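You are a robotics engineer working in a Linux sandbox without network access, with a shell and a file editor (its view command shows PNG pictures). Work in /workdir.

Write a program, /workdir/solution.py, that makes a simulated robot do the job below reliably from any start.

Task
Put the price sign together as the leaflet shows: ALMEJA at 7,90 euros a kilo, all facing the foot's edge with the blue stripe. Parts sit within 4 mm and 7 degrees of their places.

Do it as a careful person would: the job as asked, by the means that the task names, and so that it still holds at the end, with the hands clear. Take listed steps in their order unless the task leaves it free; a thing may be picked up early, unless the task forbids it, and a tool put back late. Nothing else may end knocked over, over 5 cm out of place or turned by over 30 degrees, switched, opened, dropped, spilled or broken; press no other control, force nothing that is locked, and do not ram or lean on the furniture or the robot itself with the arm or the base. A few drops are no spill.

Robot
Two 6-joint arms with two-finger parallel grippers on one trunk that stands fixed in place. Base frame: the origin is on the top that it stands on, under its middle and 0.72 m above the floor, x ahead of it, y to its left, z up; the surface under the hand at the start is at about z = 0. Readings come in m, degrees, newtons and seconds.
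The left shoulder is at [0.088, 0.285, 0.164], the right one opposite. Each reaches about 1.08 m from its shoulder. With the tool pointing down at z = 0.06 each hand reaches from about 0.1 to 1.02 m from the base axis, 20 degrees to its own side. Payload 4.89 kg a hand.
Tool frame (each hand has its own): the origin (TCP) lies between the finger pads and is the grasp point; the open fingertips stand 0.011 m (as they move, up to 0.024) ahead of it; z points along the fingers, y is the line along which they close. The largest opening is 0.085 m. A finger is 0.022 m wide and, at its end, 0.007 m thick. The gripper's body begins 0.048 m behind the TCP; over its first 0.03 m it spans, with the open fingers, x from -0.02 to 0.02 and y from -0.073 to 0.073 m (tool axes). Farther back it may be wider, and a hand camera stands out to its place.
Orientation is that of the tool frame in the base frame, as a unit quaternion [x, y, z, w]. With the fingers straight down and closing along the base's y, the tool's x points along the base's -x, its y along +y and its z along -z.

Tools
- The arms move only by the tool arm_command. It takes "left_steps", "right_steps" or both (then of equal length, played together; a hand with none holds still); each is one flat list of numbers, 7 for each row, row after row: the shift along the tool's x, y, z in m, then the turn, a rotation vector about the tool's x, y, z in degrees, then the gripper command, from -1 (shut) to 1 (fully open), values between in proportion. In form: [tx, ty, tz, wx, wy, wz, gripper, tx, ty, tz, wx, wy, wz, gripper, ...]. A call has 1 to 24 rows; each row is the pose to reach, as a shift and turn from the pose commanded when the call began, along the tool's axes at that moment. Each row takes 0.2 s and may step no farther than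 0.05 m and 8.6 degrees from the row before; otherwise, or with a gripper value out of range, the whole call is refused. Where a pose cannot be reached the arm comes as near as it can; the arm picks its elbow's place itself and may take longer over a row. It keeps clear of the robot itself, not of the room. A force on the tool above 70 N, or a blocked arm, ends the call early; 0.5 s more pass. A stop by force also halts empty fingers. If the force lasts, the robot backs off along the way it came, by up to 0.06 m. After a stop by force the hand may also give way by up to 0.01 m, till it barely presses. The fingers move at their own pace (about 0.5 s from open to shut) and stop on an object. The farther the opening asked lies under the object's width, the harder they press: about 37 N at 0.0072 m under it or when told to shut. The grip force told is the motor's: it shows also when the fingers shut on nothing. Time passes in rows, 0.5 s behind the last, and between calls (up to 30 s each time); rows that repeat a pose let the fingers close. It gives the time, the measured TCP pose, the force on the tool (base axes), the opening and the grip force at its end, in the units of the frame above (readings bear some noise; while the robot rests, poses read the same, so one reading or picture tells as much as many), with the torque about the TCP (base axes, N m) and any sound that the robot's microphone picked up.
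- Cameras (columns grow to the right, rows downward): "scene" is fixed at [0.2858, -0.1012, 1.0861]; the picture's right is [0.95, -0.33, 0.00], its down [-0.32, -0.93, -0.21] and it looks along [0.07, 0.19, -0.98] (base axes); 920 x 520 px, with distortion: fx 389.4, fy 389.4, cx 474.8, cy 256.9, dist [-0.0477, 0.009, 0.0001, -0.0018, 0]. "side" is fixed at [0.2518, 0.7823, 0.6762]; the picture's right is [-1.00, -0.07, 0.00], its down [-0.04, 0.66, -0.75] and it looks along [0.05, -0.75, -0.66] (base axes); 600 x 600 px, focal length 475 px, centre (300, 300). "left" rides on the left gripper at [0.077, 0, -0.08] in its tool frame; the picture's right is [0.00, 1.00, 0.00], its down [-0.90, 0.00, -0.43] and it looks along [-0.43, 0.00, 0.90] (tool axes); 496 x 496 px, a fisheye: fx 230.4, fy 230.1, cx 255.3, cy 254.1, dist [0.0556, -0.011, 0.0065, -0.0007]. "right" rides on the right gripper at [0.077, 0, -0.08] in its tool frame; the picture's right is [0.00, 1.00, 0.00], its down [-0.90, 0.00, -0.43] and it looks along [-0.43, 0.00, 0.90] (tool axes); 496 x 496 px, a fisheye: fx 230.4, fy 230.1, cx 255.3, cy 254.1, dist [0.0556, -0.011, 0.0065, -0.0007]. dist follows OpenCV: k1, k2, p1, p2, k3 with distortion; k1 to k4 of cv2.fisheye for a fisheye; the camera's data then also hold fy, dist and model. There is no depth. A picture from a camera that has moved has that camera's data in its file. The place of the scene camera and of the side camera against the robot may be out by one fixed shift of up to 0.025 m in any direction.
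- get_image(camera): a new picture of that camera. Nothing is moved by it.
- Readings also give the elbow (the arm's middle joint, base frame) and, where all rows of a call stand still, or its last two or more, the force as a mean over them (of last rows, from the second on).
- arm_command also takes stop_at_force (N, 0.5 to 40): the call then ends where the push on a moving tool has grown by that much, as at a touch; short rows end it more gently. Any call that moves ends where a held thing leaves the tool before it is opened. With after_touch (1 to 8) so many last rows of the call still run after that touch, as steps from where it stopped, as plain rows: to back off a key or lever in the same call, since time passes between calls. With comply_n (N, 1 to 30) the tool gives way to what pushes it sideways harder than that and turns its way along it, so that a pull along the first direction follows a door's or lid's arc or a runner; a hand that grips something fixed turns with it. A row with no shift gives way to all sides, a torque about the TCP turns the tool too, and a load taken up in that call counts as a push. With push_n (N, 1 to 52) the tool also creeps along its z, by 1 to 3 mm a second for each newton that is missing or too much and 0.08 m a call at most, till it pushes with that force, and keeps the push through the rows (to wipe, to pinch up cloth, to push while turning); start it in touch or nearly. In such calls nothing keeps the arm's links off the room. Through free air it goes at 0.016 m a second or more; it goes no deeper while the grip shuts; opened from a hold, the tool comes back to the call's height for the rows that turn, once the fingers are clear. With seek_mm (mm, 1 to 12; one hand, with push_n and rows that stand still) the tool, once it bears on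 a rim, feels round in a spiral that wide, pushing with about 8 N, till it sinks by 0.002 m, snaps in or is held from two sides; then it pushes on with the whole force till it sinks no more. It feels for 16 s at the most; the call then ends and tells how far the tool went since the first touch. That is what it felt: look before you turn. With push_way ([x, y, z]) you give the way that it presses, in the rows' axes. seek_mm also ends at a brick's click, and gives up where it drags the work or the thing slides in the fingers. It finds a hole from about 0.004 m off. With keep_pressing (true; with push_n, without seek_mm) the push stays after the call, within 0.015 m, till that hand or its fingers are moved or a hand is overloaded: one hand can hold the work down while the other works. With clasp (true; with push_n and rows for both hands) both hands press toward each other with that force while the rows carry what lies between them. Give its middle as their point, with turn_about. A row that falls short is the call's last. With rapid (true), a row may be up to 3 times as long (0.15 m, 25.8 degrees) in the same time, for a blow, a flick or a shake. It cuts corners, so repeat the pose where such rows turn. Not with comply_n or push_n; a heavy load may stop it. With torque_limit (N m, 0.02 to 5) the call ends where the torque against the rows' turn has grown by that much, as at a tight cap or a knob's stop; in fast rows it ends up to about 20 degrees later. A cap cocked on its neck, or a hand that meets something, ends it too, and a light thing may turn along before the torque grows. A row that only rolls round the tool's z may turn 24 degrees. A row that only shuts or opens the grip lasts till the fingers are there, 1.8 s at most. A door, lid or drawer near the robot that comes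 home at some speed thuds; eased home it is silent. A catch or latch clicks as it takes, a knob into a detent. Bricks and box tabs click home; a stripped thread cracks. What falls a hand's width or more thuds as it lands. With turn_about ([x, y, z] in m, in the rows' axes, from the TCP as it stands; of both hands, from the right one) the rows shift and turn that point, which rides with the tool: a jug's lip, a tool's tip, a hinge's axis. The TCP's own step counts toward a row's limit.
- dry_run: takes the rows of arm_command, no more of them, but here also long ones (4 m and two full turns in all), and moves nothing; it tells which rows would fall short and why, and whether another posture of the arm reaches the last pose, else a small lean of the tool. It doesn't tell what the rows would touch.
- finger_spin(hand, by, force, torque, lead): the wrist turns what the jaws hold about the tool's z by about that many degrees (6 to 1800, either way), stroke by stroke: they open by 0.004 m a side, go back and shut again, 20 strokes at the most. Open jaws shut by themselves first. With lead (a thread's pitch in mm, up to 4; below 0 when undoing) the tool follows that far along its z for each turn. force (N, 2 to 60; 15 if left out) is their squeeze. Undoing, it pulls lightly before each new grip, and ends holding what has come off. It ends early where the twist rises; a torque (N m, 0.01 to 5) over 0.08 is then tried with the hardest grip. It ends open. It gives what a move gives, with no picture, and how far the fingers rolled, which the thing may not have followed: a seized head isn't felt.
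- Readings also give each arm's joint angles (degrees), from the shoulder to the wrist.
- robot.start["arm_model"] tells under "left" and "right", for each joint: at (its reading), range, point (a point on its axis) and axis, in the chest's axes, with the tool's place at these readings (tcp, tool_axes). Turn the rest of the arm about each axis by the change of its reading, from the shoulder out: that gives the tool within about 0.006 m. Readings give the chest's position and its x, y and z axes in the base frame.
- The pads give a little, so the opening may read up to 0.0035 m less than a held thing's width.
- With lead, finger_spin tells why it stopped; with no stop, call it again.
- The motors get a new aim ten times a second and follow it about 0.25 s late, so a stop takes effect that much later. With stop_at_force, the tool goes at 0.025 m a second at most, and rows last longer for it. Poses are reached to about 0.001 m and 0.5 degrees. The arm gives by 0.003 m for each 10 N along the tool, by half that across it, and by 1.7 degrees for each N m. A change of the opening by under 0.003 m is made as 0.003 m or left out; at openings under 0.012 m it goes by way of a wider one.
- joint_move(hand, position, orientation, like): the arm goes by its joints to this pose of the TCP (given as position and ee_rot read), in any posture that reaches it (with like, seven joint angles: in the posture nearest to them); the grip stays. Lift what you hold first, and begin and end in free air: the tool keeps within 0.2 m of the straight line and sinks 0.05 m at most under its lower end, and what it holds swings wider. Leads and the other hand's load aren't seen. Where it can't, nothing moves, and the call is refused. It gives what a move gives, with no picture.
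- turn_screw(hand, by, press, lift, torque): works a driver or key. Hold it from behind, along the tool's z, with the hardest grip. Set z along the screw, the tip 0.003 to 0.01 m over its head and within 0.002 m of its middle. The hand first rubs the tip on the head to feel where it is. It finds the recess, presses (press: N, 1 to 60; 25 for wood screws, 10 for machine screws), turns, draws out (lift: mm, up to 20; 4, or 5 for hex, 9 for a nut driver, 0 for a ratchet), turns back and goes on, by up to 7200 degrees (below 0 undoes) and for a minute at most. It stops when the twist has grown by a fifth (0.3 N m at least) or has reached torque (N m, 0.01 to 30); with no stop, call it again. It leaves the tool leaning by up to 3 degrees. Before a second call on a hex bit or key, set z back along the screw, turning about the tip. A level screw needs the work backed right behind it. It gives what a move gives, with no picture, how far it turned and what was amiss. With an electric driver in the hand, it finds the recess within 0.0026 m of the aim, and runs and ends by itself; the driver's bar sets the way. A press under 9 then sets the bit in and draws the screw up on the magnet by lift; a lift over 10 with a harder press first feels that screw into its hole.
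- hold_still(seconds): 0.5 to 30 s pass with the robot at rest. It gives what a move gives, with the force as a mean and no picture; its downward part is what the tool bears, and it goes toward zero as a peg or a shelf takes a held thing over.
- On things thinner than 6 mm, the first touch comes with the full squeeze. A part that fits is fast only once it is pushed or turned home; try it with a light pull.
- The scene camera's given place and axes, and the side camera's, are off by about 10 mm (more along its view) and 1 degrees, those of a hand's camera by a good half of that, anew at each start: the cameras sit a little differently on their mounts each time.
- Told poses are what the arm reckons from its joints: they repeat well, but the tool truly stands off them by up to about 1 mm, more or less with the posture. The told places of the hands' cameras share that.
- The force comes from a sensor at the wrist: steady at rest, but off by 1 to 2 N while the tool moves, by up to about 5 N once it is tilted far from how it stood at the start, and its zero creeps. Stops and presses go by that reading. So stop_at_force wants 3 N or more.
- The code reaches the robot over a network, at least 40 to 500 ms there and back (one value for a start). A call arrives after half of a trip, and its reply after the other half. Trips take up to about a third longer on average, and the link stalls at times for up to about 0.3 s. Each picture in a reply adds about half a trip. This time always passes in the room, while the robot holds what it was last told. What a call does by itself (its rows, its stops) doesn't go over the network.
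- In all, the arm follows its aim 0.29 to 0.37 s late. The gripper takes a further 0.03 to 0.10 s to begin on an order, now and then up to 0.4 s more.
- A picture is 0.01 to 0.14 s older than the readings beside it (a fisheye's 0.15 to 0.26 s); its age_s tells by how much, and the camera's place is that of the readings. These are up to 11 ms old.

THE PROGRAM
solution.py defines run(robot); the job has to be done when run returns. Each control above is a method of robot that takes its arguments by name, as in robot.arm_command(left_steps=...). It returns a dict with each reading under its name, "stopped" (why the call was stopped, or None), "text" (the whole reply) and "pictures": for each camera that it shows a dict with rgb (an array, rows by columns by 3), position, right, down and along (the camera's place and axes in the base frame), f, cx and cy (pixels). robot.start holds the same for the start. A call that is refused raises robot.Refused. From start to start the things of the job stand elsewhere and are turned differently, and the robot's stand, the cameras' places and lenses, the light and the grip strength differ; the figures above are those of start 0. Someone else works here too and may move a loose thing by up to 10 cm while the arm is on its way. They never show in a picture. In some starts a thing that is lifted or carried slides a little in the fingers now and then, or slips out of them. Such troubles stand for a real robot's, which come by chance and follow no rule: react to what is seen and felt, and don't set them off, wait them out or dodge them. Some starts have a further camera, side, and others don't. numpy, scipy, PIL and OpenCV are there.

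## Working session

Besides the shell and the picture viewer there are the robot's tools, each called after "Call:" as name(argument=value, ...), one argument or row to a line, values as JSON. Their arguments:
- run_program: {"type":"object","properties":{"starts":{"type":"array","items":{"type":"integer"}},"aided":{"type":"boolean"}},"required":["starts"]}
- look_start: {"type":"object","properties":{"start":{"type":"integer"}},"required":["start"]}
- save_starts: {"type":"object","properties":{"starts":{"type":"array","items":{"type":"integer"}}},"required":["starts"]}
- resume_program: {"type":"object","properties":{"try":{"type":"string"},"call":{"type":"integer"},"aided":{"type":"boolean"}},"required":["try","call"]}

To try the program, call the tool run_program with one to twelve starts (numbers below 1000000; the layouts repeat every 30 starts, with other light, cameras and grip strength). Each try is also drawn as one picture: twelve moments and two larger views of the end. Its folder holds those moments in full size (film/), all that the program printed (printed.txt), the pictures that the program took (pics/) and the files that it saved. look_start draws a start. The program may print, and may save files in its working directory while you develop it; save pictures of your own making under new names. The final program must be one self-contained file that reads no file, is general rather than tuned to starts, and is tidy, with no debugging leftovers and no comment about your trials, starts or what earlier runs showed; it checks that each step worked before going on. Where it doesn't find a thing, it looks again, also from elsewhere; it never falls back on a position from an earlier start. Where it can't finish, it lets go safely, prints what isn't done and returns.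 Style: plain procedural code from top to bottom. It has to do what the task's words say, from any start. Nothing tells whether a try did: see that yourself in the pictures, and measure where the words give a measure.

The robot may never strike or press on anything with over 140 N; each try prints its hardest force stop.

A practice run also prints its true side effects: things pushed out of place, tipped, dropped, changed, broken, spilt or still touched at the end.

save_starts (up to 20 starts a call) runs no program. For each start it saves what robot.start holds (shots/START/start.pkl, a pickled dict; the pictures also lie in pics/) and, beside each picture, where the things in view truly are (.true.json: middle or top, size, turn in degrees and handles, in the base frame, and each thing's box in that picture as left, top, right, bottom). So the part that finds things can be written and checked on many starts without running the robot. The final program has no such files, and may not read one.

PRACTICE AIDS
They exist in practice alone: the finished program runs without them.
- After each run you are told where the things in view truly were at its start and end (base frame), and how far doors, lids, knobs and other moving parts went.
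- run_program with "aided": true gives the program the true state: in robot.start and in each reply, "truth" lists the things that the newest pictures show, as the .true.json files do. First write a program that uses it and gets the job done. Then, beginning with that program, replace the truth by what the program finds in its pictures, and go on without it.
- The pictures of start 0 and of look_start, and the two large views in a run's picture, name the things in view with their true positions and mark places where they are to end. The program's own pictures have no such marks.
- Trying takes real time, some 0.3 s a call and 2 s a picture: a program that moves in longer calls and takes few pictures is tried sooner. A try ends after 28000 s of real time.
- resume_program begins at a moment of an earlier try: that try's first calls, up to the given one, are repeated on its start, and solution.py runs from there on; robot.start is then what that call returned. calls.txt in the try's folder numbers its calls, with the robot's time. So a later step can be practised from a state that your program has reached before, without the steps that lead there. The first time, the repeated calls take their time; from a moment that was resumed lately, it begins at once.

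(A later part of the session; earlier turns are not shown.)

```bash
cd /workdir && cat src/h_survey.py
```

```text
# ---------------------------------------------------------------- taking stock

SURVEY = ((0.44, -0.33, 70), (0.30, -0.04, 0), (0.27, -0.12, -100), (0.42, -0.36, -55))     # the right tool's x, y, yaw
SURVEY_HEIGHT = 0.32
FOUND, SURE = 0.35, 0.5         # the scores from which a thing counts as seen, and from which no better pose is sought
IN_SLEEVE = leeway(1.5, 5, 1, 2)
IN_SEAT = leeway(1, 0.5, 0.7, 1.5)
SLEEVES = {"plate": ("plate block", PLATE_SLEEVES, 10), "tile": ("tile block", TILE_SLEEVES, 12)}


def look_over_table(cell):
    """Pictures of the whole table from above, by both hands. After failures they are taken from other places.
    A hand that holds a part stays well within the table."""
    cell.overview = []
    for hand in HANDS[::-1]:
        try_travel(cell, OTHER[hand], parking(cell, OTHER[hand]))
        for x, y, yaw in SURVEY + cell.random.uniform(-1, 1, (4, 3)) * [0.03, 0.05, 25] * (cell.failures > 1):
            place = (x - 0.04, max(y, -0.22), SURVEY_HEIGHT + 0.06) if hand in cell.held else (x, y, SURVEY_HEIGHT)
            if try_travel(cell, hand, MIRROR[hand] @ pose(place) @ turn("z", yaw) @ TOOL_DOWN @ MIRROR[hand]):
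                cell.overview.append(look(cell, hand, at_held=False))
    if len(cell.overview) < 4:
        cell.overview += [look(cell, hand, at_held=False) for hand in HANDS]


def look_closer(cell):
    """Adds slanting looks at the foot and the blocks to the overview."""
    for name, azimuth in zip(2 * FLAT, cell.random.uniform(0, 360) + np.repeat([0, 180], 3)):
        hand = "left" if centre_of(cell, name)[1] + 0.1 * np.sin(np.radians(azimuth)) > 0 else "right"
        park(cell, OTHER[hand])
        cell.overview.append(look_at(cell, hand, name, centre_of(cell, name), [from_side(turn("z", azimuth), 1, 0, 1.2)], 0.27))


def find_flat_things(cell):
    """Finds the foot and the blocks, and from them roughly how the cameras sit on the hands."""
    cell.things = {}
    for name in (*FLAT, "foot"):
        others = without(cell.things, name)
        poses = guesses(cell, cell.overview, name, others, 3 if others else 1)
        cell.things[name] = best_fit(cell, cell.overview, name, others, poses, ON_TABLE, COARSE)[1]
        cell.mount = dict.fromkeys(HANDS, np.eye(4))
        for view in cell.overview:
            view.slack = np.eye(4)
        fit(cell, cell.overview, cell.things, dict.fromkeys(cell.things, ON_TABLE), COARSE, SLACK, MOUNTS)


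def locate(cell, name, poses, spread, blurs, needed):
    """Notes a thing at the best of these poses if the overview bears that out. Tells whether it does."""
    score, T = best_fit(cell, cell.overview, name, resting(cell), poses, spread, blurs) if poses else (0, None)
    note("locate", name, score, len(poses))
    if score > needed:
        cell.things.update(placed(resting(cell), name, T))
    return score > needed


def free_sleeves(cell, kind):
    """The poses of parts in those sleeves of their block in which none is known to stand."""
    block, sleeves, floor = SLEEVES[kind]
    poses = {index: cell.things[block] @ shift(x / 1000, y / 1000, floor / 1000) for index, (x, y) in enumerate(sleeves)}
    return {index: T for index, T in poses.items() if all(apart(T, other)[0] > 0.008 for other in without(cell.things, block).values())}


def search(cell, name):
    """Looks for a thing all over the table. A small part most likely stands in its sleeve or lies flat,
    but it may also lean, lie on something else, or have dropped into its place."""
    kind, others = kind_of(name), without(resting(cell), name)
    poses = list(free_sleeves(cell, kind).values()) if kind == "plate" else []
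    if locate(cell, name, poses, IN_SLEEVE, (2.5, *FINE), SURE):
        return True
    poses += guesses(cell, cell.overview, name, others, 1 if kind == "holder" else 3)
    if name in cell.things:
        poses = [T for T in poses if T[:3, 0] @ cell.things[name][:3, 0] > 0] + [cell.things[name]]
    if kind in FLAT or kind == "leaflet":
        return locate(cell, name, poses, *((LOOSE, (20, 12, 8, *COARSE)) if kind == "leaflet" else (ON_TABLE, COARSE)), FOUND)
    if kind != "holder":
        if locate(cell, name, poses, ON_TABLE, COARSE, SURE + 0.05):
            return True
        poses += guesses(cell, cell.overview, name, others, 3, 0.012)
    if name in STEPS and STEPS[name][0] in cell.seated:
        poses += [place_of(cell, name) @ turn("x", lean) for lean in (-12, 0, 12)]
    best = best_fit(cell, cell.overview, name, resting(cell), poses, LOOSE, COARSE)[1]
    return locate(cell, name, [best @ shift(x, 0, z) for x, z in grid((0, -0.01, 0.01, -0.02, 0.02), (0, -0.01, 0.01))], LOOSE, COARSE[1:], FOUND)


def forget(cell, name):
    del cell.things[name]
    cell.seated.discard(name)
    cell.faced.discard(name)


def place_of(cell, name):
    """Where a part belongs, given where the part that takes it truly is."""
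    parent, place, _ = STEPS[name]
    T = cell.things[parent] @ place
    if parent == "stem":
        upright = cell.things["foot"] @ STEPS["stem"][1] @ place
        return pose((*T[:2, 3], upright[2, 3]), upright[:3, :3])
    return T


def sits_well(cell, name):
    middle = pose(middle_of(name))
    distance, angle = apart(place_of(cell, name) @ middle, cell.things[name] @ middle)
    return distance < 0.004 and angle < 5.5


def survey(cell):
    """Checks that each known thing is still where it was, and looks for the others."""
    look_over_table(cell)
    if not cell.calibrated:
        find_flat_things(cell)
    for name in (*FLAT, "leaflet"):
        unmoved = name in cell.things and locate(cell, name, [cell.things[name]], ON_TABLE, FINE, SURE)
        if not unmoved and not search(cell, name):
            raise Lost(f"the {name} is not to be seen")
    # Once in their deep sockets, the stem and the holder go wherever the foot goes.
    for name, T in without(resting(cell), *FLAT, "leaflet", *cell.seated & {"stem", "holder"}).items():
        spread = IN_SEAT if name in cell.seated else SNUG
        needed = 0.28 if name in cell.seated or (kind_of(name) == "tile" and name not in cell.doubts) else SURE
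        if not locate(cell, name, [T], spread, (2.5, *FINE), needed):
            forget(cell, name)

    if "holder" not in cell.things:
        search(cell, "holder")
    for index, T in free_sleeves(cell, "tile").items():
        names = [name for name in ("kg tile", f"unread {index} tile") if name not in cell.things]
        any(locate(cell, name, [T], IN_SLEEVE, (2.5, *FINE), 0.28) for name in names)
    for name in ("yellow plate", "ALMEJA plate", "stem"):
        if name not in cell.things:
            search(cell, name)


def calibrate(cell):
    """Close looks from several sides, with the overview, tell how the cameras sit on the hands."""
    views = list(cell.overview)
    for hand in HANDS:
        park(cell, OTHER[hand])
        for side in (-1, 1):
            views.append(look_at(cell, hand, "foot", centre_of(cell, "foot"), [(side, 0, 1.2)]))
    leeways = {name: leeway(5, 0.01, 0.5, 3) if name in FLAT else SNUG for name in without(cell.things, "leaflet")}
    fit(cell, views, cell.things, leeways, (4, 2.5, *FINE), SLACK, MOUNTS)
    confirm(cell, views, "foot")
    cell.calibrated = True


# ---------------------------------------------------------------- reading the print

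# The strokes of the figures on the black tiles, in mm from the top left of the face.
FIGURES = {
    "0": [[(19, 8), (11, 11), (8, 24), (11, 37), (19, 40), (27, 37), (30, 24), (27, 11), (19, 8)]],
    "9": [[(29, 22), (18, 27), (9, 24), (8, 14), (18, 8), (27, 12), (30, 24), (27, 36), (18, 40), (9, 36)]],
    "4": [[(25, 41), (25, 8), (6, 32), (33, 32)]],
    "7": [[(5, 12), (21, 12), (12, 31)], [(30, 28), (29, 35)]],
    "2": [[(6, 15), (10, 11), (17, 11), (19, 17), (6, 31), (20, 31)], [(30, 28), (29, 35)]],
}


def face_picture(cell, view, name, T):
    """The front of a tile or plate at this pose, a pixel for each mm, or None if the view does not show it well."""
    low, high = SHAPES[kind_of(name)][0]
    heights, widths = np.arange(high[2] - 0.003, low[2] + 0.002, -0.001), np.arange(low[0] + 0.002, high[0] - 0.001, 0.001)
    points = apply(T, grid(heights, [low[1]], widths)[:, ::-1])
    camera = camera_of(cell, view)
    pixels = project(view.lens, apply(inv(camera), points)).reshape(len(heights), -1, 2)
    area = cv2.contourArea(pixels[[0, 0, -1, -1], [0, -1, -1, 0]].astype(np.float32))
    shown = in_sight(camera, points[::7], view.robot, without(cell.things, name)).mean()
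    return sample(view.image, pixels)[..., 1] if area > 0.25 * len(points) and shown > 0.8 else None


def figure_on(picture):
    """The figure that a tile's face shows, or None if that is not clear."""
    likeness = {}
    for figure, strokes in FIGURES.items():
        drawn = cv2.polylines(np.zeros_like(picture), [np.array(stroke) for stroke in strokes], False, 1, 6)
        likeness[figure] = cv2.matchTemplate(picture, cv2.GaussianBlur(drawn, (0, 0), 1.5)[3:-3, 2:-2], cv2.TM_CCOEFF_NORMED).max()
    second, best = sorted(likeness, key=likeness.get)[-2:]
    note("figure", best, float(likeness[best]), second, float(likeness[second]))
    return best if likeness[best] > max(0.65, likeness[second] + 0.04) else None


def facing(T, point):
    """A tile's or plate's pose, turned round if need be so that its front is toward this point."""
    return T if apply(inv(T), point)[1] < 0 else T @ turn("z", 180)


def read_face(cell, view, name):
    """Notes which face of a tile or plate bears its print, and names a black tile by its figure."""
    T = facing(cell.things[name], camera_of(cell, view)[:3, 3])
    picture = face_picture(cell, view, name, T)
    if picture is None:
        return
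    middle = picture[5:-5, 5:-5]
    contrast = np.std(middle - cv2.GaussianBlur(middle, (0, 0), 5))
    printed = contrast > 10
    note("print", name, float(contrast))
    cell.things[name] = T if printed else T @ turn("z", 180)
    cell.faced.add(name)
    figure = figure_on(picture) if printed and colour_of(name) == "black" and name not in cell.seated else None
    if figure is not None and f"{figure} tile" not in cell.things:
        cell.things[f"{figure} tile"] = cell.things.pop(name)
        cell.faced.add(f"{figure} tile")


def look_at_print(cell, name):
    """Looks at the face of a tile or plate that should bear its print, and reads all of that kind in sight."""
    if name not in cell.faced:
        cell.things[name] = facing(cell.things[name], 0.2 * UP)
    target, front = centre_of(cell, name), from_side(cell.things[name], 0, -1, 0)
    hand = "left" if (target[1] > 0) == (cell.failures % 2 == 0) else "right"
    park(cell, OTHER[hand])
    either_face = not name.startswith("unread") and front[2] < 0.5
    view = look_at(cell, hand, name, target, [front + 0.9 * UP] + [0.9 * UP - front] * int(either_face), 0.18)
    alike = [other for other in cell.things if kind_of(other) == kind_of(name) and other not in cell.seated]
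    refit(cell, [view], dict.fromkeys(alike, leeway(1.5, 2, 0.7)), (2.5, *FINE))
    if cell.things[name][2, 2] < 0.9:
        ways_round = [cell.things[name] @ about_middle(name, turn("y", angle)) for angle in (0, 180)]
        cell.things[name] = best_fit(cell, [view], name, cell.things, ways_round, leeway(1.5, 2, 0.3), (2.5, *FINE))[1]
    confirm(cell, [view], name)
    for other in alike:
        if other not in cell.faced or other.startswith("unread"):
            read_face(cell, view, other)


def find_part(cell, name):
    """Makes sure that a part's pose is known, with its front the right way round."""
    if colour_of(name) == "black":
        unread = [other for other in cell.things if other.startswith("unread")]
        for other in 2 * sorted(unread, key=lambda other: cell.things[other][0, 3]):
            if name not in cell.things and other in cell.things:
                look_at_print(cell, other)
    if name not in cell.things and not search(cell, name):
        look_closer(cell)
        if not search(cell, name):
            raise Lost(f"the {name} is not to be seen")
    if kind_of(name) in ("tile", "plate") and name not in cell.faced:
        look_at_print(cell, name)
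        if name not in cell.faced:
            raise Trouble(f"the face of the {name} is not to be seen")
```

```bash
cd /workdir && cat src/i_do.py
```

```text
# ---------------------------------------------------------------- keeping track

IN_HAND = leeway(5, 8)


def refit(cell, views, leeways, blurs):
    """Fits things to these views, and keeps what is known of the holds in step."""
    fit(cell, views, cell.things, leeways, blurs, SLACK)
    for hand, (name, _) in cell.held.items():
        cell.held[hand] = name, inv(cell.tool[hand]) @ cell.things[name]


def confirm(cell, views, name):
    """Makes sure that the views show a thing at its pose. A pose that outlasts new surveys needs less proof."""
    seen = agreement(cell, views, name, cell.things)
    note("confirm", name, seen.whole, seen.least)
    if min(seen.whole / 0.25, seen.least / 0.2) < 0.75 ** cell.doubts.count(name):
        cell.doubts.append(name)
        raise Lost(f"the {name} is not where it should be")


def check_surroundings(cell, views):
    """Makes sure that none of the large things in sight has been moved."""
    for name in {*FLAT, "holder"} & set(resting(cell)):
        scene = dict(cell.things)
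        fit(cell, views, scene, {name: SNUG}, (4, 2.5, 1.5, 1))
        seen = agreement(cell, views, name, scene)
        if seen.points > 80:
            note("around", name, seen.whole, seen.least)
        if seen.points > 80 and seen.whole < 0.2 * 0.75 ** cell.doubts.count(name):
            cell.doubts.append(name)
            raise Lost(f"the {name} has been moved")


def track_held(cell, views, hand):
    """Finds how a part sits in the fingers, where it may have slid or turned."""
    name, in_tool = cell.held[hand]
    refit(cell, views, {name: IN_HAND}, (4, 2.5, *FINE))
    seen = agreement(cell, views, name, cell.things)
    if seen.least < 0.4:
        pads = shift(z=fingertip(cell.width[hand]) - 0.008)
        slides = [cell.tool[hand] @ pads @ shift(x, 0, z) @ turn("y", angle) @ inv(pads) @ in_tool
                  for x, z, angle in grid((-0.02, -0.01, 0, 0.01, 0.02), (-0.01, 0, 0.01), (-36, -18, 0, 18, 36))]
        score, T = best_fit(cell, views, name, cell.things, slides, IN_HAND, COARSE)
        if score > seen.score + 0.07:
            cell.things[name] = T
            refit(cell, views, {name: IN_HAND}, FINE)
    note("held", name, to_twist(cell.held[hand][1] @ inv(in_tool)))
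    confirm(cell, views, name)


def track_sign(cell, views, part=None):
    """Fits the sign as far as it is built, with the part that is on its way in."""
    before = cell.things["foot"]
    fit(cell, views, cell.things, {"foot": leeway(2, 0.01, 0.3, 1)}, (4, 2.5, *FINE), SLACK)
    for name in cell.seated - {"foot"}:
        cell.things[name] = cell.things["foot"] @ inv(before) @ cell.things[name]
    leeways = {**dict.fromkeys(cell.seated, IN_SEAT), "foot": leeway(0.5, 0.01, 0.3, 0.3)}
    refit(cell, views, {**leeways, **({part: SNUG} if part else {})}, (2.5, *FINE))
    confirm(cell, views, "holder" if "holder" in cell.seated else "foot")


# ---------------------------------------------------------------- handling

STEM_TURNS = [about_middle("stem", turn("x", over) @ turn("z", about)) for over, about in grid((0, 180), (0, 180))]
AIMS, AIM_STEP = [(0, 0), (0, 1), (0, -1), (1, 0), (-1, 0), (1, 1), (-1, -1), (1, -1), (-1, 1)], 0.0018


def close_on(cell, hand, name, grip):
    """From the stand-off, goes in and shuts the fingers on a part."""
    tool = cell.things[name] @ grip.pose
    glide(cell, hand, tool @ shift(z=-STAND_OFF))
    short = feel(cell, hand, tool, 0.005, 5)
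    if short < 0.003:
        set_grip(cell, hand, 0)
        note("closed", name, short, cell.width[hand], grip.width)
        if -0.0035 < cell.width[hand] - grip.width < 0.003:
            cell.held_width[hand] = cell.width[hand]
            return
    set_grip(cell, hand, max(grip.opening, cell.width[hand] + 0.005))
    glide(cell, hand, tool @ shift(z=-STAND_OFF))
    raise Lost(f"the {hand} hand did not get the {name}")


def let_go(cell, hand):
    """Opens the fingers and backs away."""
    opening = present_grip(cell, hand).opening
    del cell.held[hand]
    set_grip(cell, hand, opening)
    glide(cell, hand, cell.tool[hand] @ shift(z=-STAND_OFF), 0.012)


def pick_up(cell, hand, name, grip):
    tool = cell.things[name] @ grip.pose
    set_grip(cell, hand, grip.opening)
    go_to(cell, hand, tool @ shift(z=-STAND_OFF), [tool, shift(z=RISE) @ tool])
    views = [look(cell, hand)]
    refit(cell, views, {name: leeway(1.5, 2, 0.7)}, (2.5, *FINE))
    confirm(cell, views, name)
    check_surroundings(cell, views)
    close_on(cell, hand, name, grip)
    cell.held[hand] = name, inv(grip.pose)
    if feel(cell, hand, shift(z=0.02) @ cell.tool[hand], 0.004, 15) > 0.004:
        let_go(cell, hand)
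        raise Lost(f"the {name} does not come free")
    glide(cell, hand, shift(z=RISE - 0.02) @ cell.tool[hand])


def hand_over(cell, giver, name, plan):
    """The other hand takes the part in the air."""
    taker, grip = OTHER[giver], plan.second_grip
    go_to(cell, giver, plan.meeting @ plan.grip.pose)
    set_grip(cell, taker, grip.opening)
    travel(cell, taker, plan.meeting @ grip.pose @ shift(z=-STAND_OFF))
    track_held(cell, [look(cell, hand) for hand in HANDS], giver)
    if not hands_clear(present_grip(cell, giver), grip, 0.004):
        raise Trouble(f"the {name} has slid in the fingers")
    close_on(cell, taker, name, grip)
    cell.held[taker] = name, inv(cell.tool[taker]) @ cell.things[name]
    let_go(cell, giver)
    park(cell, giver)


def fetch(cell, name, plan):
    """Gets a part into a hand as planned. Returns that hand."""
    note("plan", name, plan, cell.things[name], cell.things[name])
    if plan.hand not in cell.held:
        pick_up(cell, plan.hand, name, plan.grip)
    if plan.second_grip is None:
        return plan.hand
    hand_over(cell, plan.hand, name, plan)
    return OTHER[plan.hand]


def set_aside(cell, name):
    """Sets a part down, turned as it is, on a bare patch of the table away from where it is now."""
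    bare = top_view(cell, cell.overview, "grey", 0.004, resting(cell)) < -0.4
    room = cv2.distanceTransform(bare.astype(np.uint8), cv2.DIST_L2, 5) * MAP_STEP
    spots = grid(MAP_X[::6], MAP_Y[::6], [0])[room[::6, ::6].ravel() > norm(extent_of(name)) / 2 + 0.01]
    spots = spots[np.argsort(norm(spots - centre_of(cell, name), axis=1))][:24:3]
    balls = moved(cell.things[name], part_balls(name))
    underneath = centre_of(cell, name) * [1, 1, 0] + UP * (balls[:, 2] - balls[:, 3]).min()
    goals = [pose(spot - underneath) @ cell.things[name] for spot in spots]
    plan = plan_carry(cell, name, goals, handover=False)
    if plan is None:
        raise Lost(f"there is no way to set the {name} aside")
    hand = fetch(cell, name, plan)
    tool = goals[plan.goal] @ inv(cell.held[hand][1])
    go_to(cell, hand, shift(z=RISE) @ tool, [tool])
    feel(cell, hand, shift(z=-0.006) @ tool, 0.004, 4)
    let_go(cell, hand)


def drag(cell, name):
    """Slides a flat part, under a fingertip, to where there is more room round it."""
    plan = plan_drag(cell, name) if name != "holder" and abs(cell.things[name][2, 1]) > 0.85 else None
    if plan is None:
        raise Lost(f"the {name} is out of reach")
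    hand, press, way = plan
    tool = cell.things[name] @ press.pose
    note("drag", name, hand, way.round(3), float(np.degrees(np.arccos(-tool[2, 2]))))
    set_grip(cell, hand, 0)
    go_to(cell, hand, tool @ shift(z=-STAND_OFF), [tool, pose(way) @ tool])
    if 0.001 < feel(cell, hand, tool @ shift(z=0.006), 0.003, 3) < 0.012:
        start = cell.tool[hand]
        play(cell, hand, line(start, pose(way) @ start, [0, 0, 0, *eased(13)]), push_n=4, push_way=[float(v) for v in -start[2, :3]])
        cell.things[name] = pose(way) @ cell.things[name]
    glide(cell, hand, cell.tool[hand] @ shift(z=-STAND_OFF), 0.012)


def sink(cell, hand, home, depth):
    """Lowers a held part into its socket, till it stands on the bottom. On the rim, it is tried a little aside."""
    name = cell.held[hand][0]
    for x, y in AIMS:
        aim = pose(from_side(cell.things["foot"], x, y, 0) * AIM_STEP) @ home
        glide(cell, hand, shift(z=depth + 0.005) @ aim)
        heights = [np.inf]
        # Brushing the rim ends a move too, so it goes on for as long as the part gets deeper.
        while len(heights) < 2 or heights[-1] < heights[-2] - 0.001:
            heights.append(feel(cell, hand, shift(z=-0.008) @ aim, 0.002, 4) - 0.008)
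            note("aim", x, y, heights[-1])
            if heights[-1] < -0.0065:
                raise Lost(f"the {name} found no bottom")
            if heights[-1] < 0.0035:
                return
    raise Trouble(f"the {name} did not go in")


def put_in(cell, hand, name):
    """Brings the held part over its place, lines it up under the other hand's eye, and sets it in."""
    parent, _, depth = STEPS[name]
    watcher = OTHER[hand]

    def over_place(height):
        return place_of(cell, name) @ shift(z=height) @ inv(cell.held[hand][1])

    way = [over_place(0), over_place(RISE), over_place(0) @ shift(z=-STAND_OFF)]
    go_to(cell, hand, way[1], way)
    mouth = apply(place_of(cell, name), 0.015 * UP)
    sides = [[from_side(cell.things["foot"], x, y, 0.7) for y in (-1, 1)] for x in (-0.6, 0.6)]
    views = [look_at(cell, watcher, parent, mouth, sides[0], 0.18, way), look(cell, hand)]
    track_held(cell, views, hand)
    track_sign(cell, views, name)
    check_surroundings(cell, views)
    note("high", name, to_twist(inv(place_of(cell, name)) @ cell.things[name]))
    distance, angle = apart(way[0], over_place(0))
    if distance > 0.01 or angle > 7:
        raise Trouble(f"the {name} has slid in the fingers")

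    glide(cell, hand, over_place(RISE))
    try:
        if feel(cell, hand, over_place(depth + 0.007), 0.005, 4) > 0.003:
            raise Trouble(f"the {name} met something above its place")
        views = [look(cell, watcher), look_at(cell, watcher, parent, mouth, sides[1], 0.18, way), look(cell, hand)]
        track_held(cell, views, hand)
        track_sign(cell, views, name)
        note("low", name, to_twist(inv(place_of(cell, name)) @ cell.things[name]))
        sink(cell, hand, over_place(0), depth)
    except Trouble:
        if hand in cell.held:
            glide(cell, hand, shift(z=way[1][2, 3] - cell.tool[hand][2, 3]) @ cell.tool[hand], 0.01)
        raise
    let_go(cell, hand)
    views = [look(cell, watcher), look(cell, hand)]
    track_sign(cell, views, name)
    confirm(cell, views, name)
    note("done", name, to_twist(inv(place_of(cell, name)) @ cell.things[name]))
    if not sits_well(cell, name):
        raise Lost(f"the {name} does not sit well")


def holder_covers_stem(cell):
    lifted = np.array([moved(shift(z=up) @ cell.things["stem"], part_balls("stem")) for up in np.linspace(0.01, RISE, 5)])
    return thing_gaps({"holder": cell.things["holder"]}, lifted).min() < 0.003


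def assemble(cell, name):
    """Gets a part into its place."""
    turns = STEM_TURNS if name == "stem" else [np.eye(4)]
    goals = [place_of(cell, name) @ T for T in turns]
    if name == "stem" and not cell.held and "holder" in cell.things:
        if "stem" not in cell.things or holder_covers_stem(cell) or cell.failures == 5:
            set_aside(cell, "holder")
            survey(cell)
    find_part(cell, name)
    if cell.held or not sits_well(cell, name):
        plan = plan_carry(cell, name, goals)
        if plan is None or (cell.held and cell.failures == 6):
            (set_aside if cell.held else drag)(cell, name)
            raise Lost(f"there was no good grip on the {name}")
        hand = fetch(cell, name, plan)
        cell.held[hand] = name, cell.held[hand][1] @ inv(turns[plan.goal])
        cell.things[name] = cell.tool[hand] @ cell.held[hand][1]
        put_in(cell, hand, name)
    cell.seated.add(name)


def check_sign(cell):
    """A last look at the plate and the tiles, from two places in front of the sign."""
    sides = [from_side(cell.things["foot"], x, -1, 0.7) for x in (-0.6, 0.6)]
    hand = "left" if centre_of(cell, "foot")[1] + 0.1 * sum(sides)[1] > 0 else "right"
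    park(cell, OTHER[hand])
    views = [look_at(cell, hand, "holder", centre_of(cell, "holder") + 0.03 * UP, [side], 0.2) for side in sides]
    track_sign(cell, views)
    for name in without(STEPS, "stem", "holder"):
        refit(cell, views, {name: SNUG}, (2.5, *FINE))
        confirm(cell, views, name)
        read_face(cell, views[0], name)
        note("final", name, to_twist(inv(place_of(cell, name)) @ cell.things[name]))
        if not sits_well(cell, name):
            cell.seated.remove(name)
            raise Lost(f"the {name} does not sit well")


# ---------------------------------------------------------------- the job

def build_sign(cell):
    """Goes through the steps, and takes stock again when one fails. Tells whether the sign is done."""
    lost, failures_in_all = True, 0
    while cell.failures < 12 and failures_in_all < 40:
        try:
            if lost:
                survey(cell)
                lost = False
            if not cell.calibrated:
                calibrate(cell)
            missing = in_hands(cell) + [name for name in STEPS if name not in cell.seated]
            if not missing:
                check_sign(cell)
                return True
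            assemble(cell, missing[0])
            cell.failures, cell.doubts = 0, []
        except (Trouble, cell.robot.Refused) as trouble:
            note("TROUBLE")
            print(f"Trying again: {trouble}.")
            cell.failures, failures_in_all = cell.failures + 1, failures_in_all + 1
            lost = lost or isinstance(trouble, Lost) or cell.failures % 3 == 0
    return False


def withdraw(cell, hand):
    """Puts down what the hand still holds, and parks it."""
    try:
        if hand in cell.held:
            set_aside(cell, cell.held[hand][0])
        park(cell, hand)
    except (Trouble, cell.robot.Refused) as trouble:
        print(f"The {hand} hand is not parked: {trouble}.")


def run(robot):
    cell = new_cell(robot)
    for hand in HANDS:
        glide(cell, hand, shift(z=max(0, SURVEY_HEIGHT + 0.02 - cell.tool[hand][2, 3])) @ cell.tool[hand])
    done = build_sign(cell)
    for hand in sorted(HANDS, key=lambda hand: hand not in cell.held):
        withdraw(cell, hand)
    missing = [name for name in STEPS if name not in cell.seated]
    print("The sign is put together." if done else f"Not done: {', '.join(missing) or 'the last check of the sign'}.")
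```

```bash
cd /workdir && sh build.sh; cat dev.py ed.py; echo ----; cat t2.py; echo ----; cat s37.py s36.py s42.py; ls runs | tail -12
```

```text
import glob,pickle,numpy as np,cv2,sys,time,copy,os
from sheet import sheet
exec(compile(''.join(open(f).read() for f in sorted(glob.glob('/workdir/src/*.py'))),'sol','exec'),globals())
def reply_of(v):
    r={}
    for h in HANDS:
        r[h+'_position']=v['tool'][h][:3,3]; r[h+'_ee_rot']=Rotation.from_matrix(v['tool'][h][:3,:3]).as_quat()
        r[h+'_joint angles']=np.insert(np.degrees(v['joints'][h]),2,0); r[h+'_gripper_width']=v['width'][h]
    r['pictures']={v['hand']:v['cam']}; return r
def load_views(V):
    rb=SimpleNamespace(start=reply_of(V[0])); cell=new_cell(rb); views=[]
    for v in V:
        rb.get_image=lambda camera: reply_of(v); take_readings(cell,reply_of(v))
        views.append(look(cell,v['hand']))
    return cell,views
def load_survey(s):
    V=pickle.load(open(f'/workdir/runs/007_start{s}/survey.pkl','rb')); cell,views=load_views(V)
    return cell,views,{t['name']:t for v in V for t in v['truth']}
def overlay(cell,view,things,names=None,scale=1,box=None,gamma=0.8):
    im=cv2.resize((255*(view.lens['rgb']/255.)**gamma).astype(np.uint8),None,fx=scale,fy=scale,interpolation=cv2.INTER_CUBIC)
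    for n in names or things:
        P,_,_,o=visible_edges(cell,view,n,things)
        uv=project(view.lens,apply(inv(camera_of(cell,view))@things[n],P))
        for u,k in zip((uv+0.5)*scale-0.5,o): cv2.circle(im,(int(u[0]*16),int(u[1]*16)),10,(0,255,0) if k else (255,0,255),-1,cv2.LINE_AA,4)
    return im if box is None else im[int(box[1]*scale):int(box[3]*scale),int(box[0]*scale):int(box[2]*scale)]
def crop(cell,view,things,name,size=300,r=None,draw=True):
    c=project(view.lens,apply(inv(camera_of(cell,view))@things[name],middle_of(name)))
    d=norm(apply(things[name],middle_of(name))-camera_of(cell,view)[:3,3]); r=r or max(20,0.65*norm(extent_of(name))/d*230)
    sc=size/(2*r); im=overlay(cell,view,things if draw else {},scale=sc)
    return cv2.getRectSubPix(im,(size,size),tuple(float(x) for x in c*sc))
def classes(view):
    pal=dict(table=(160,110,60),grey=(200,200,200),black=(0,120,0),blue=(0,0,255),red=(255,0,0),yellow=(255,255,0))
    return np.clip(sum(view.colours[k][...,None]*np.array(c) for k,c in pal.items()),0,255).astype(np.uint8)
def load_log(run):
    d=glob.glob(f'/workdir/runs/{run}*')[0] if not os.path.isdir(f'/workdir/runs/{run}') else f'/workdir/runs/{run}'
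    L=pickle.load(open(d+'/log.pkl','rb')); return SimpleNamespace(all=L,views=[x for t,x in L if t=='view'],fits=[x for t,x in L if t=='fit'],calls=[x for t,x in L if t=='call'],faces=[x[0] for t,x in L if t=='faces'],dir=d)
def log_views(L,ns):
    V=[]
    for n in ns:
        v=dict(L.views[n]); v['cam']=dict(v['cam'],rgb=cv2.imdecode(v['png'],1)); V.append(v)
    return load_views(V)
def log_fit(L,k,after=True):
    f=L.fits[k]; cell,views=log_views(L,f['views']); cell.mount=dict(f['mount' if after else 'mount0']); cell.things=dict(f['after' if after else 'before']); cell.held=dict(f['held'])
    for h in cell.held: cell.held_width[h]=cell.width[h]
    for v,s in zip(views,f['slack' if after else 'slack0']): v.slack=s
    return cell,views,f
def show_fits(L,ks,name=None,size=400,cols=4,r=None,draw=True):
    ims=[];lab=[]
    for k in ks:
        cell,views,f=log_fit(L,k); n=name or list(f['leeways'])[-1]
        for v,i in zip(views,f['views']): ims.append(crop(cell,v,cell.things,n,size,r,draw)); lab.append(f'f{k} v{i} {v.hand[0]}')
    sheet(ims,cols,'/workdir/tmp/s.png',1,lab)
def list_fits(L):
    for k,f in enumerate(L.fits): print(k,'#',f['call'],f['views'],list(f['leeways'])[-1],len(f['leeways']))
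def edge_report(items,name,minn=25):
    """items: list of (cell,view,things)"""
    G={}
    for cell,v,things in items:
        e=visible_edges(cell,v,name,things)
        if len(e[0])<6: continue
        f,s,bt,_=edge_evidence(cell,v,name,things[name],e,1.2)
        for p,a,fi,si,j in zip(e[0],e[1],f,s,bt[:,:3]):
            ax=int(np.argmax(a)); k=tuple(['xyz'[ax]]+[round(p[i]*1000,1) for i in range(3) if i!=ax])
            G.setdefault(k,[]).append((fi,si,np.delete(j,ax)))
    for k in sorted(G):
        F,S,J=map(np.array,zip(*G[k])); d=np.zeros(2)
        if len(F)<minn: continue
        for b in (1.2,1,0.8,0.6,0.5,0.5):
            c=S*np.exp(-0.5*((F-(J@d)[:,None])/b)**2); w=1/(c.sum(1)+0.08)
            A=J.T@(J*(w*c.sum(1))[:,None])+np.eye(2)*1e6; d=np.linalg.solve(A,J.T@(w*(c*F).sum(1)))
        sd=np.sqrt(np.diag(np.linalg.inv(A)))*1000
        if sd.max()<0.35: print('  ',k[0],k[1:],'->',np.round(np.array(k[1:])+d*1000,1),'sd',sd.round(2),len(F))
TN={'foot':'sign foot','stem':'sign stem','holder':'tile holder','ALMEJA plate':'clam name plate','yellow plate':'mussel name plate','7 tile':'seven tile','9 tile':'nine tile','0 tile':'zero tile','kg tile':'kilo tile','2 tile':'two tile','4 tile':'four tile','tile block':'tile block','plate block':'plate block'}
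def truth_at(L,n,back=6):
    d={}
    for c in L.calls:
        if c['truth'] and n-back<=c['n']<=n: d.update({t['name']:t for t in c['truth']})
    return d
def notes_of(L,tag): return [x for t,x in L.all if t=='note' and x[1]==tag]
def fit_before(L,n): return max([0]+[k for k,f in enumerate(L.fits) if f["call"]<=n])
def view_calls(L):
    out=[];n=0
    for t,x in L.all:
        if t=='call': n=x['n']
        if t=='view': out.append(n)
    return out
def state_at(L,n,count=8):
    """cell as it was at call n, with the next `count` views as its overview"""
    vc=view_calls(L); ns=[i for i,c in enumerate(vc) if c>n][:count]
    cell,views=log_views(L,ns); f=L.fits[fit_before(L,n)]
    cell.mount=dict(f['mount']); cell.things=dict(f['after']); cell.overview=views; return cell
def sub(f,a,b,n=1):
    f='/workdir/src/'+f; s=open(f).read(); assert s.count(a)>=1,(f,a); open(f,'w').write(s.replace(a,b) if n==0 else s.replace(a,b,n))
def between(f,a,b,new):
    f='/workdir/src/'+f; s=open(f).read(); i=s.index(a); j=s.index(b,i+1) if b else len(s); open(f,'w').write(s[:i]+new+s[j:])
----
from s42 import *
L=load_log('016_start17')
for n in (151,214,242,271):
    f=L.fits[fit_before(L,n)]; t=truth_at(L,n)['sign stem']; T=f['after']['stem']; print(n,apply(T,middle_of('stem')).round(4),T[2,:3].round(2),t['centre'],t['tilt'],t['foot_top_z'],[ (rd(c['text'],'right_position'),rd(c['text'],'right_gripper_width')) for c in L.calls[n-2:n]])
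for c in L.calls[676:683]: print(c['n'],c['k'],rd(c['text'],'left_joint angles'),rd(c['text'],'right_joint angles'),[l[:200] for l in c['text'].split('\n') if 'reach' in l or 'stopp' in l])
cell=cell_at(L,529); cell.seated|={'stem','holder'}; print(list(cell.things))
name='7 tile'
if name not in cell.things: cell.things[name]=cell.things.pop('unread 0 tile')
th=without(cell.things,name)
print(len(usable_grips(GRIPS['tile'],cell.things[name],th)),[len(usable_grips(GRIPS['tile'],place_of(cell,n),th)) for n in STEPS if 'tile' in n],cell.things[name].round(3))
----
from s28 import *
def q_of(t,h): return np.radians(np.delete(rd(t,h+'_joint angles'),2))
def cell_at(L,n):
    c=[c for c in L.calls if c['n']<=n and c['k']!='get_image'][-1]; t=c['text']
    f=L.fits[fit_before(L,n)]
    r={f'{h}_{k}':rd(t,f'{h}_{k}') for h in HANDS for k in ('position','ee_rot','joint angles','gripper_width')}
    cell=new_cell(SimpleNamespace(start=r)); cell.things=dict(f['after']); cell.mount=dict(f['mount']); return cell
if __name__=='__main__':
  for run in sorted(glob.glob('runs/01[234]_*')):
    L=load_log(run[5:])
    for c in L.calls:
        t=c['text'] or ''
        for l in t.split('\n'):
            if 'out of reach' in l or 'would meet' in l:
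                h=l.split()[0]; cell=cell_at(L,c['n']); o=OTHER[h]
                a=body_balls(h,cell.joints[h],gripper_balls(cell.width[h])); b=np.vstack([body_balls(o,cell.joints[o],gripper_balls(cell.width[o])),BASE_BALLS[o]])
                g=ball_gaps(a,b); i=g.argmin(); j=ball_gaps(b,a).argmin()
                print(run,c['n'],l[l.find('('):][:110],'gap',g.min().round(3),i,j,np.degrees(cell.joints[o]).round(),np.degrees(cell.joints[h]).round())
  for run,n in (('014_start15',120),('014_start14',517)):
    L=load_log(run); cell=cell_at(L,n)
    for h in HANDS:
        g=gaps_now(cell,h,[cell.joints[h]])[0]; print(run,h,cell.tool[h][:3,3],np.degrees(cell.joints[h]).round(),g.min().round(4),g.argmin(), find_route(cell,h,PARKS[0]) is not None)
# s36.py RUN NAME CALL... : crops of the last fit of NAME at or before each call
from dev import *
L=load_log(sys.argv[1]); name=sys.argv[2]; ims=[]; lab=[]
for n in map(int,sys.argv[3:]):
    k=max(k for k,f in enumerate(L.fits) if f['call']<=n and name in f['leeways'])
    cell,views,f=log_fit(L,k)
    for v,i in zip(views,f['views']): ims.append(crop(cell,v,{name:cell.things[name]},name,330)); lab.append(f'#{f["call"]} v{i} {v.hand[0]}')
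sheet(ims,min(4,len(ims)),'tmp/s.png',1,lab)
# re-run survey + planning on the hard landings
from s38 import *
from s32 import d
import dev
N=[]
def nt(tag,*a):
    if tag=='locate' and a[0]==name: N.append('%.2f'%a[1])
dev.note=nt; dev.look_over_table=lambda cell:None
ALL=CASES+[('013_start6',153,'ALMEJA plate'),('007_11',0,'ALMEJA plate')]
def case(run,n,nm):
    global name; name=nm; N.clear()
    if run[:3]=='007':
        cell,views,tr=load_survey(int(run[4:])); cell.overview=views; survey(cell)
        for k in ('stem','holder'): cell.things[k]=place_of(cell,k)
        cell.seated|={'stem','holder'}; return cell,tr
    L=load_log(run); cell=state_at(L,n); tr={}; cell.calibrated=True
    for c in L.calls:
        if c['truth'] and n<c['n']<n+25: tr.update({t['name']:t for t in c['truth']})
    cell.seated|={k for k in STEPS if k in cell.things and k!=name and STEPS[k][0] in cell.things and cell.things[k][2,3]>0.005 and apart(cell.things[k],place_of(cell,k))[0]<0.006}|{'stem','holder'}
    if name!='foot': cell.things.pop(name,None)
    survey(cell)
    if name not in cell.things: search(cell,name)
    return cell,tr
if __name__=='__main__':
  for i in map(int,sys.argv[1:]):
    run,n,nm=ALL[i]; t0=time.time(); cell,tr=case(run,n,nm); t=tr[TN[nm]]
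    if nm not in cell.things: print(i,run,nm,'NOT FOUND',N); continue
    print(i,run,nm,N,'err',((centre_of(cell,nm)-t['centre'])*1000).round(),'%.0fs'%(time.time()-t0),end=' ')
    pickle.dump((cell.things,cell.seated),open(f'tmp/case{i}.pkl','wb'))
    if nm!='foot':
        t0=time.time(); p=plan_carry(cell,nm,[place_of(cell,nm)])
        if p: print('plan',p.hand,d(p.grip),'=>',d(p.second_grip),end=' ')
        else:
            p=plan_drag(cell,nm); print('drag',p and (p[0],d(p[1]),p[2].round(3)),end=' ')
            if p:
                cell.things[nm]=pose(p[2])@cell.things[nm]; p=plan_carry(cell,nm,[place_of(cell,nm)]); print('then',p and (p.hand,d(p.grip)),end=' ')
    print('%.0fs'%(time.time()-t0),flush=True)
013_start5
013_start6
013_start7
014_start12
014_start14
014_start15
014_start9
015_start12
016_start11
016_start15
016_start16
016_start17
```

```bash
cd /workdir && cut -c1-260 runs/016_start17/notes.txt | grep -v SOUND | head -150
```

```text
#36 plan stem left w24 at[ 0  2 52] lean29 -> w24 at[ 0  2 52] lean120
#43 TROUBLE foot:0.72 leaflet:0.00 leaflet:0.66 holder:0.00 holder:0.49 ALMEJA plate:0.57 stem:0.00 stem:0.61 foot:0.65/0.56 stem:0.01/0.00
Trying again: the stem is not where it should be.
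#62 plan stem right w24 at[ 0 -2 52] lean0 => w12 at[ 0  0 85] lean0
#66 TROUBLE foot:0.71 leaflet:0.58 holder:0.58 ALMEJA plate:0.59 stem:0.01 stem:0.00 stem:0.57 stem:0.74/0.75 ~plate block:0.50/0.29 ~foot:0.00/0.00
Trying again: the foot has been moved.
#85 plan stem right w24 at[ 0 -2 52] lean4 => w12 at[ 0  0 20] lean180
#89 TROUBLE foot:0.71 leaflet:0.60 holder:0.58 ALMEJA plate:0.55 stem:0.52 stem:0.70/0.68 ~plate block:0.49/0.32 ~foot:0.00/0.00
Trying again: the foot has been moved.
#109 plan stem right w24 at[ 0 -3 32] lean2 => w12 at[ 0  0 63] lean0
#117 closed stem 0.0009807 0.0245 0.024 foot:0.69 leaflet:0.49 leaflet:0.00 leaflet:0.58 holder:0.60 ALMEJA plate:0.57 stem:0.58 stem:0.59/0.35 ~foot:0.50/0.32
#122 STOP stopped in row 4 (right hand): the held thing left the tool; the comma
#122 TROUBLE
Trying again: the stem slipped out of the right hand.
#144 plan stem right w24 at[ 0  2 52] lean17 => w12 at[ 0  0 85] lean0
#151 closed stem 0.0004726 0 0.024 foot:0.68 leaflet:0.59 holder:0.57 ALMEJA plate:0.55 stem:0.00 stem:0.00 stem:0.55 stem:0.66 stem:0.64/0.52 ~foot:0.47/0.47 ~holder:0.46/0.40
#153 TROUBLE
Trying again: the right hand did not get the stem.
#173 plan holder right w13 at[ 0 17 60] lean15 -> w13 at[ 0 17 60] lean15
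#180 closed holder 0.0005415 0.0129 0.013 foot:0.71 leaflet:0.68 holder:0.58 ALMEJA plate:0.60 stem:0.66 holder:0.52/0.50 ~plate block:0.53/0.34 ~holder:0.53/0.52
#207 plan stem right w24 at[ 0  2 52] lean18 => w12 at[ 0  0 20] lean180
#214 closed stem 0.0004698 0 0.024 foot:0.72 leaflet:0.76 holder:0.63 ALMEJA plate:0.56 stem:0.62 stem:0.60/0.53 ~foot:0.42/0.39
#216 TROUBLE
Trying again: the right hand did not get the stem.
#235 plan stem left w24 at[ 0  2 52] lean17 => w24 at[ 0  3 32] lean165
#242 closed stem 0.0007272 0 0.024 foot:0.70 leaflet:0.58 holder:0.65 ALMEJA plate:0.59 stem:0.67 stem:0.64/0.54 ~foot:0.57/0.57
#244 TROUBLE
Trying again: the left hand did not get the stem.
#264 plan stem left w25 at[ 0 -3 52] lean11 => w24 at[ 0 -3 32] lean180
#271 closed stem 0.0008614 0.0245 0.02528 foot:0.72 leaflet:0.62 holder:0.63 ALMEJA plate:0.57 stem:0.70 stem:0.67/0.45 ~foot:0.37/0.28
#279 held stem [-2.2, -3.5, 1.8, -8.9, 0.3, -0.2]
#282 closed stem 0.0004507 0.0252 0.024 stem:0.38/0.36
#291 held stem [-0.7, 0.4, -1.3, 0.2, 0.7, -2.7]
#291 high stem [-0.3, 0.8, 70.0, 1.0, 0.3, 2.5] stem:0.35/0.30 foot:0.55/0.51 ~plate block:0.60/0.35 ~foot:0.55/0.52 ~holder:0.62/0.62 ~tile block:0.63/0.53
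#297 held stem [0.2, 0.3, 0.5, -0.1, -0.3, 0.6]
#297 low stem [0.9, -0.6, 33.8, -0.2, -0.4, -0.7] stem:0.45/0.39 foot:0.55/0.52
#299 aim 0 0 0.001672
#303 done stem [-0.4, 2.0, -0.2, 1.6, 0.4, 0.1] foot:0.56/0.54 stem:0.39/0.33
#303 plan holder right w13 at[ 0 17 60] lean1 -> w13 at[ 0 17 60] lean0
#311 closed holder 0.0006891 0.0133 0.013 holder:0.50/0.41 ~holder:0.49/0.45
#322 held holder [0.0, 0.4, 2.4, 0.3, 1.1, -0.1]
#322 high holder [-0.4, 0.6, 67.5, -0.2, 1.0, 0.3] holder:0.60/0.57 foot:0.64/0.60 ~plate block:0.63/0.43 ~foot:0.64/0.60 ~tile block:0.56/0.50
#329 held holder [-0.2, -0.6, 1.2, 0.2, 0.1, 0.0]
#329 low holder [-0.7, -1.3, 30.5, -0.3, 0.1, -0.2] holder:0.66/0.59 foot:0.63/0.56
#331 aim 0 0 0.001244
#335 done holder [0.3, 1.2, 1.1, -0.2, -0.1, 0.2] foot:0.60/0.52 holder:0.61/0.53
#341 print yellow plate 1.295 ALMEJA plate:0.79/0.64
#341 print ALMEJA plate 1.684
#341 plan ALMEJA plate right w6 at[ 0  0 25] lean2 -> w6 at[ 0  0 25] lean0
#348 closed ALMEJA plate 0.0003066 0.0061 0.006 ALMEJA plate:0.71/0.26 ~plate block:0.66/0.66
#350 STOP stopped in row 5 (right hand): the held thing left the tool; the comma
#350 TROUBLE
Trying again: the ALMEJA plate slipped out of the right hand.
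#373 print ALMEJA plate 22.2 foot:0.59 leaflet:0.67 ALMEJA plate:0.00 ALMEJA plate:0.59 ALMEJA plate:0.78/0.64
#373 plan ALMEJA plate right w6 at[ 0  0 25] lean0 -> w6 at[ 0  0 25] lean0
#383 closed ALMEJA plate 0.0002811 0.0061 0.006 ALMEJA plate:0.89/0.92 ~plate block:0.67/0.66
#384 STOP stopped in row 5 (right hand): the held thing left the tool; the comma
#384 TROUBLE
Trying again: the ALMEJA plate slipped out of the right hand.
#406 print ALMEJA plate 1.724 foot:0.62 leaflet:0.56 ALMEJA plate:0.00 ALMEJA plate:0.56 ALMEJA plate:0.78/0.61
#406 plan ALMEJA plate right w6 at[ 0  0 25] lean2 -> w6 at[ 0  0 25] lean0
#410 TROUBLE ALMEJA plate:0.73/0.17
Trying again: the ALMEJA plate is not where it should be.
#427 plan ALMEJA plate right w6 at[ 0  0 25] lean2 -> w6 at[ 0  0 25] lean0
#434 closed ALMEJA plate 0.0006795 0.0061 0.006 foot:0.58 leaflet:0.64 ALMEJA plate:0.53 ALMEJA plate:0.83/0.88 ~plate block:0.66/0.63
== TEST DROP ALMEJA plate
#438 TROUBLE
Trying again: test drop ALMEJA plate.
#460 TROUBLE foot:0.61 leaflet:0.68 ALMEJA plate:0.00 ALMEJA plate:0.19 ALMEJA plate:0.78 ALMEJA plate:0.57/0.11
Trying again: the ALMEJA plate is not where it should be.
#483 print ALMEJA plate 3.388 foot:0.63 leaflet:0.62 ALMEJA plate:0.27 ALMEJA plate:0.13 ALMEJA plate:0.69 ALMEJA plate:0.30/0.13
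#483 TROUBLE
Trying again: the ALMEJA plate is out of reach.
#506 TROUBLE foot:0.63 leaflet:0.52 ALMEJA plate:0.55
Trying again: the ALMEJA plate is out of reach.
== SKIP ALMEJA plate
#527 print unread 2 tile 40.83 foot:0.60 leaflet:0.64 ALMEJA plate:0.54 unread 5 tile:0.61/0.58
#527 figure 4 0.7986 9 0.5903
#527 print unread 5 tile 40.83
#527 figure 0 0.9037 9 0.7594
#527 print kg tile 25.95
#529 print unread 1 tile 33.21 unread 1 tile:0.70/0.68
#529 figure 7 0.8972 2 0.8072
#529 TROUBLE
Trying again: the 7 tile is out of reach.
#548 TROUBLE foot:0.64 leaflet:0.66 ALMEJA plate:0.20 ALMEJA plate:0.68
Trying again: the 7 tile is out of reach.
#568 TROUBLE foot:0.62 leaflet:0.64 ALMEJA plate:0.68
Trying again: the 7 tile is out of reach.
#588 TROUBLE foot:0.60 leaflet:0.69 ALMEJA plate:0.56
Trying again: the 7 tile is out of reach.
#609 TROUBLE foot:0.65 leaflet:0.59 ALMEJA plate:0.45 ALMEJA plate:0.20 ALMEJA plate:0.64
Trying again: the 7 tile is out of reach.
#628 TROUBLE foot:0.64 leaflet:0.67 ALMEJA plate:0.68
Trying again: the 7 tile is out of reach.
#647 TROUBLE foot:0.66 leaflet:0.65 ALMEJA plate:0.63
Trying again: the 7 tile is out of reach.
== SKIP 7 tile
#682 TROUBLE foot:0.63 leaflet:0.67 ALMEJA plate:0.64
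Trying again: row 1 steps farther than a row can; nothing moved.
#708 TROUBLE
Trying again: the 9 tile is not to be seen.
#748 TROUBLE foot:0.57 leaflet:0.65 ALMEJA plate:0.59 unread 1 tile:0.55/0.56 unread 1 tile:0.62/0.61
Trying again: the 9 tile is not to be seen.
#797 TROUBLE foot:0.65 leaflet:0.68 ALMEJA plate:0.32 ALMEJA plate:0.02 ALMEJA plate:0.71 unread 1 tile:0.57/0.58 unread 1 tile:0.55/0.56
Trying again: the 9 tile is not to be seen.
#845 TROUBLE foot:0.60 leaflet:0.63 ALMEJA plate:0.71 unread 1 tile:0.60/0.56 unread 1 tile:0.60/0.59
Trying again: the 9 tile is not to be seen.
#894 TROUBLE foot:0.65 leaflet:0.65 ALMEJA plate:0.55 unread 1 tile:0.56/0.51 unread 1 tile:0.54/0.47
Trying again: the 9 tile is not to be seen.
#940 TROUBLE foot:0.64 leaflet:0.69 ALMEJA plate:0.38 ALMEJA plate:0.14 ALMEJA plate:0.59 unread 1 tile:0.64/0.63 unread 1 tile:0.62/0.62
Trying again: the 9 tile is not to be seen.
== SKIP 9 tile
#959 plan 0 tile left w6 at[ 0  0 44] lean16 -> w6 at[ 0  0 44] lean15
#966 closed 0 tile 0.0007365 0.0061 0.006 foot:0.63 leaflet:0.60 ALMEJA plate:0.63 0 tile:0.40/0.40 ~tile block:0.63/0.55
== TEST DROP 0 tile
#970 TROUBLE
Trying again: test drop 0 tile.
#999 print 0 tile 5.965 foot:0.63 leaflet:0.67 ALMEJA plate:0.67 unread 1 tile:0.57/0.53 unread 1 tile:0.58/0.54 0 tile:0.67/0.62
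#999 plan 0 tile left w65 at[ 0 -1 32] lean2 => w41 at[ 0  1 22] lean15
#1008 closed 0 tile 0.0003224 0.0643 0.065 0 tile:0.56/0.56 ~foot:0.64/0.44 ~tile block:0.55/0.40
#1015 held 0 tile [-0.6, 0.6, 1.4, -0.1, 0.0, 0.1]
#1018 closed 0 tile 0.0002293 0.0411 0.041 0 tile:0.56/0.38
#1028 held 0 tile [0.9, 0.9, -1.7, 0.3, 1.0, -0.4]
#1028 high 0 tile [0.6, 2.0, 73.8, 0.8, 0.2, 0.4] 0 tile:0.32/0.26 holder:0.60/0.53 ~plate block:0.64/0.40 ~foot:0.65/0.60 ~holder:0.60/0.53 ~tile block:0.57/0.54
#1036 held 0 tile [-0.7, 0.3, 1.2, -0.1, 0.6, 0.2]
#1036 low 0 tile [0.0, -0.0, 17.9, 0.3, -0.3, -0.3] 0 tile:0.44/0.37 holder:0.64/0.59
#1038 aim 0 0 -0.0003446
#1042 done 0 tile [0.5, -0.5, -0.3, -0.3, 0.2, -0.2] holder:0.59/0.54 0 tile:0.48/0.43
#1042 TROUBLE
Trying again: the kg tile is out of reach.
#1060 TROUBLE foot:0.62 leaflet:0.65 ALMEJA plate:0.45 ALMEJA plate:0.05 ALMEJA plate:0.65
Trying again: the kg tile is out of reach.
#1079 TROUBLE foot:0.60 leaflet:0.62 ALMEJA plate:0.62
Trying again: the kg tile is out of reach.
#1097 TROUBLE foot:0.62 leaflet:0.70 ALMEJA plate:0.70
Trying again: the kg tile is out of reach.
#1119 TROUBLE foot:0.64 leaflet:0.60 ALMEJA plate:0.39 ALMEJA plate:0.20 ALMEJA plate:0.54 ALMEJA plate:0.88
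Trying again: the kg tile is out of reach.
#1138 TROUBLE foot:0.64 leaflet:0.59 ALMEJA plate:0.87
Trying again: the kg tile is out of reach.
#1157 TROUBLE foot:0.64 leaflet:0.73 ALMEJA plate:0.88
Trying again: the kg tile is out of reach.
== SKIP kg tile
#1182 print 0 tile 49.05 foot:0.61 leaflet:0.66 ALMEJA plate:0.88 holder:0.71/0.71 0 tile:0.52/0.52
#1182 final 0 tile [0.6, 1.7, -1.6, -0.0, 0.2, 1.3]
The sign is put together.
cpu 535 pics 403 calls 1184
```

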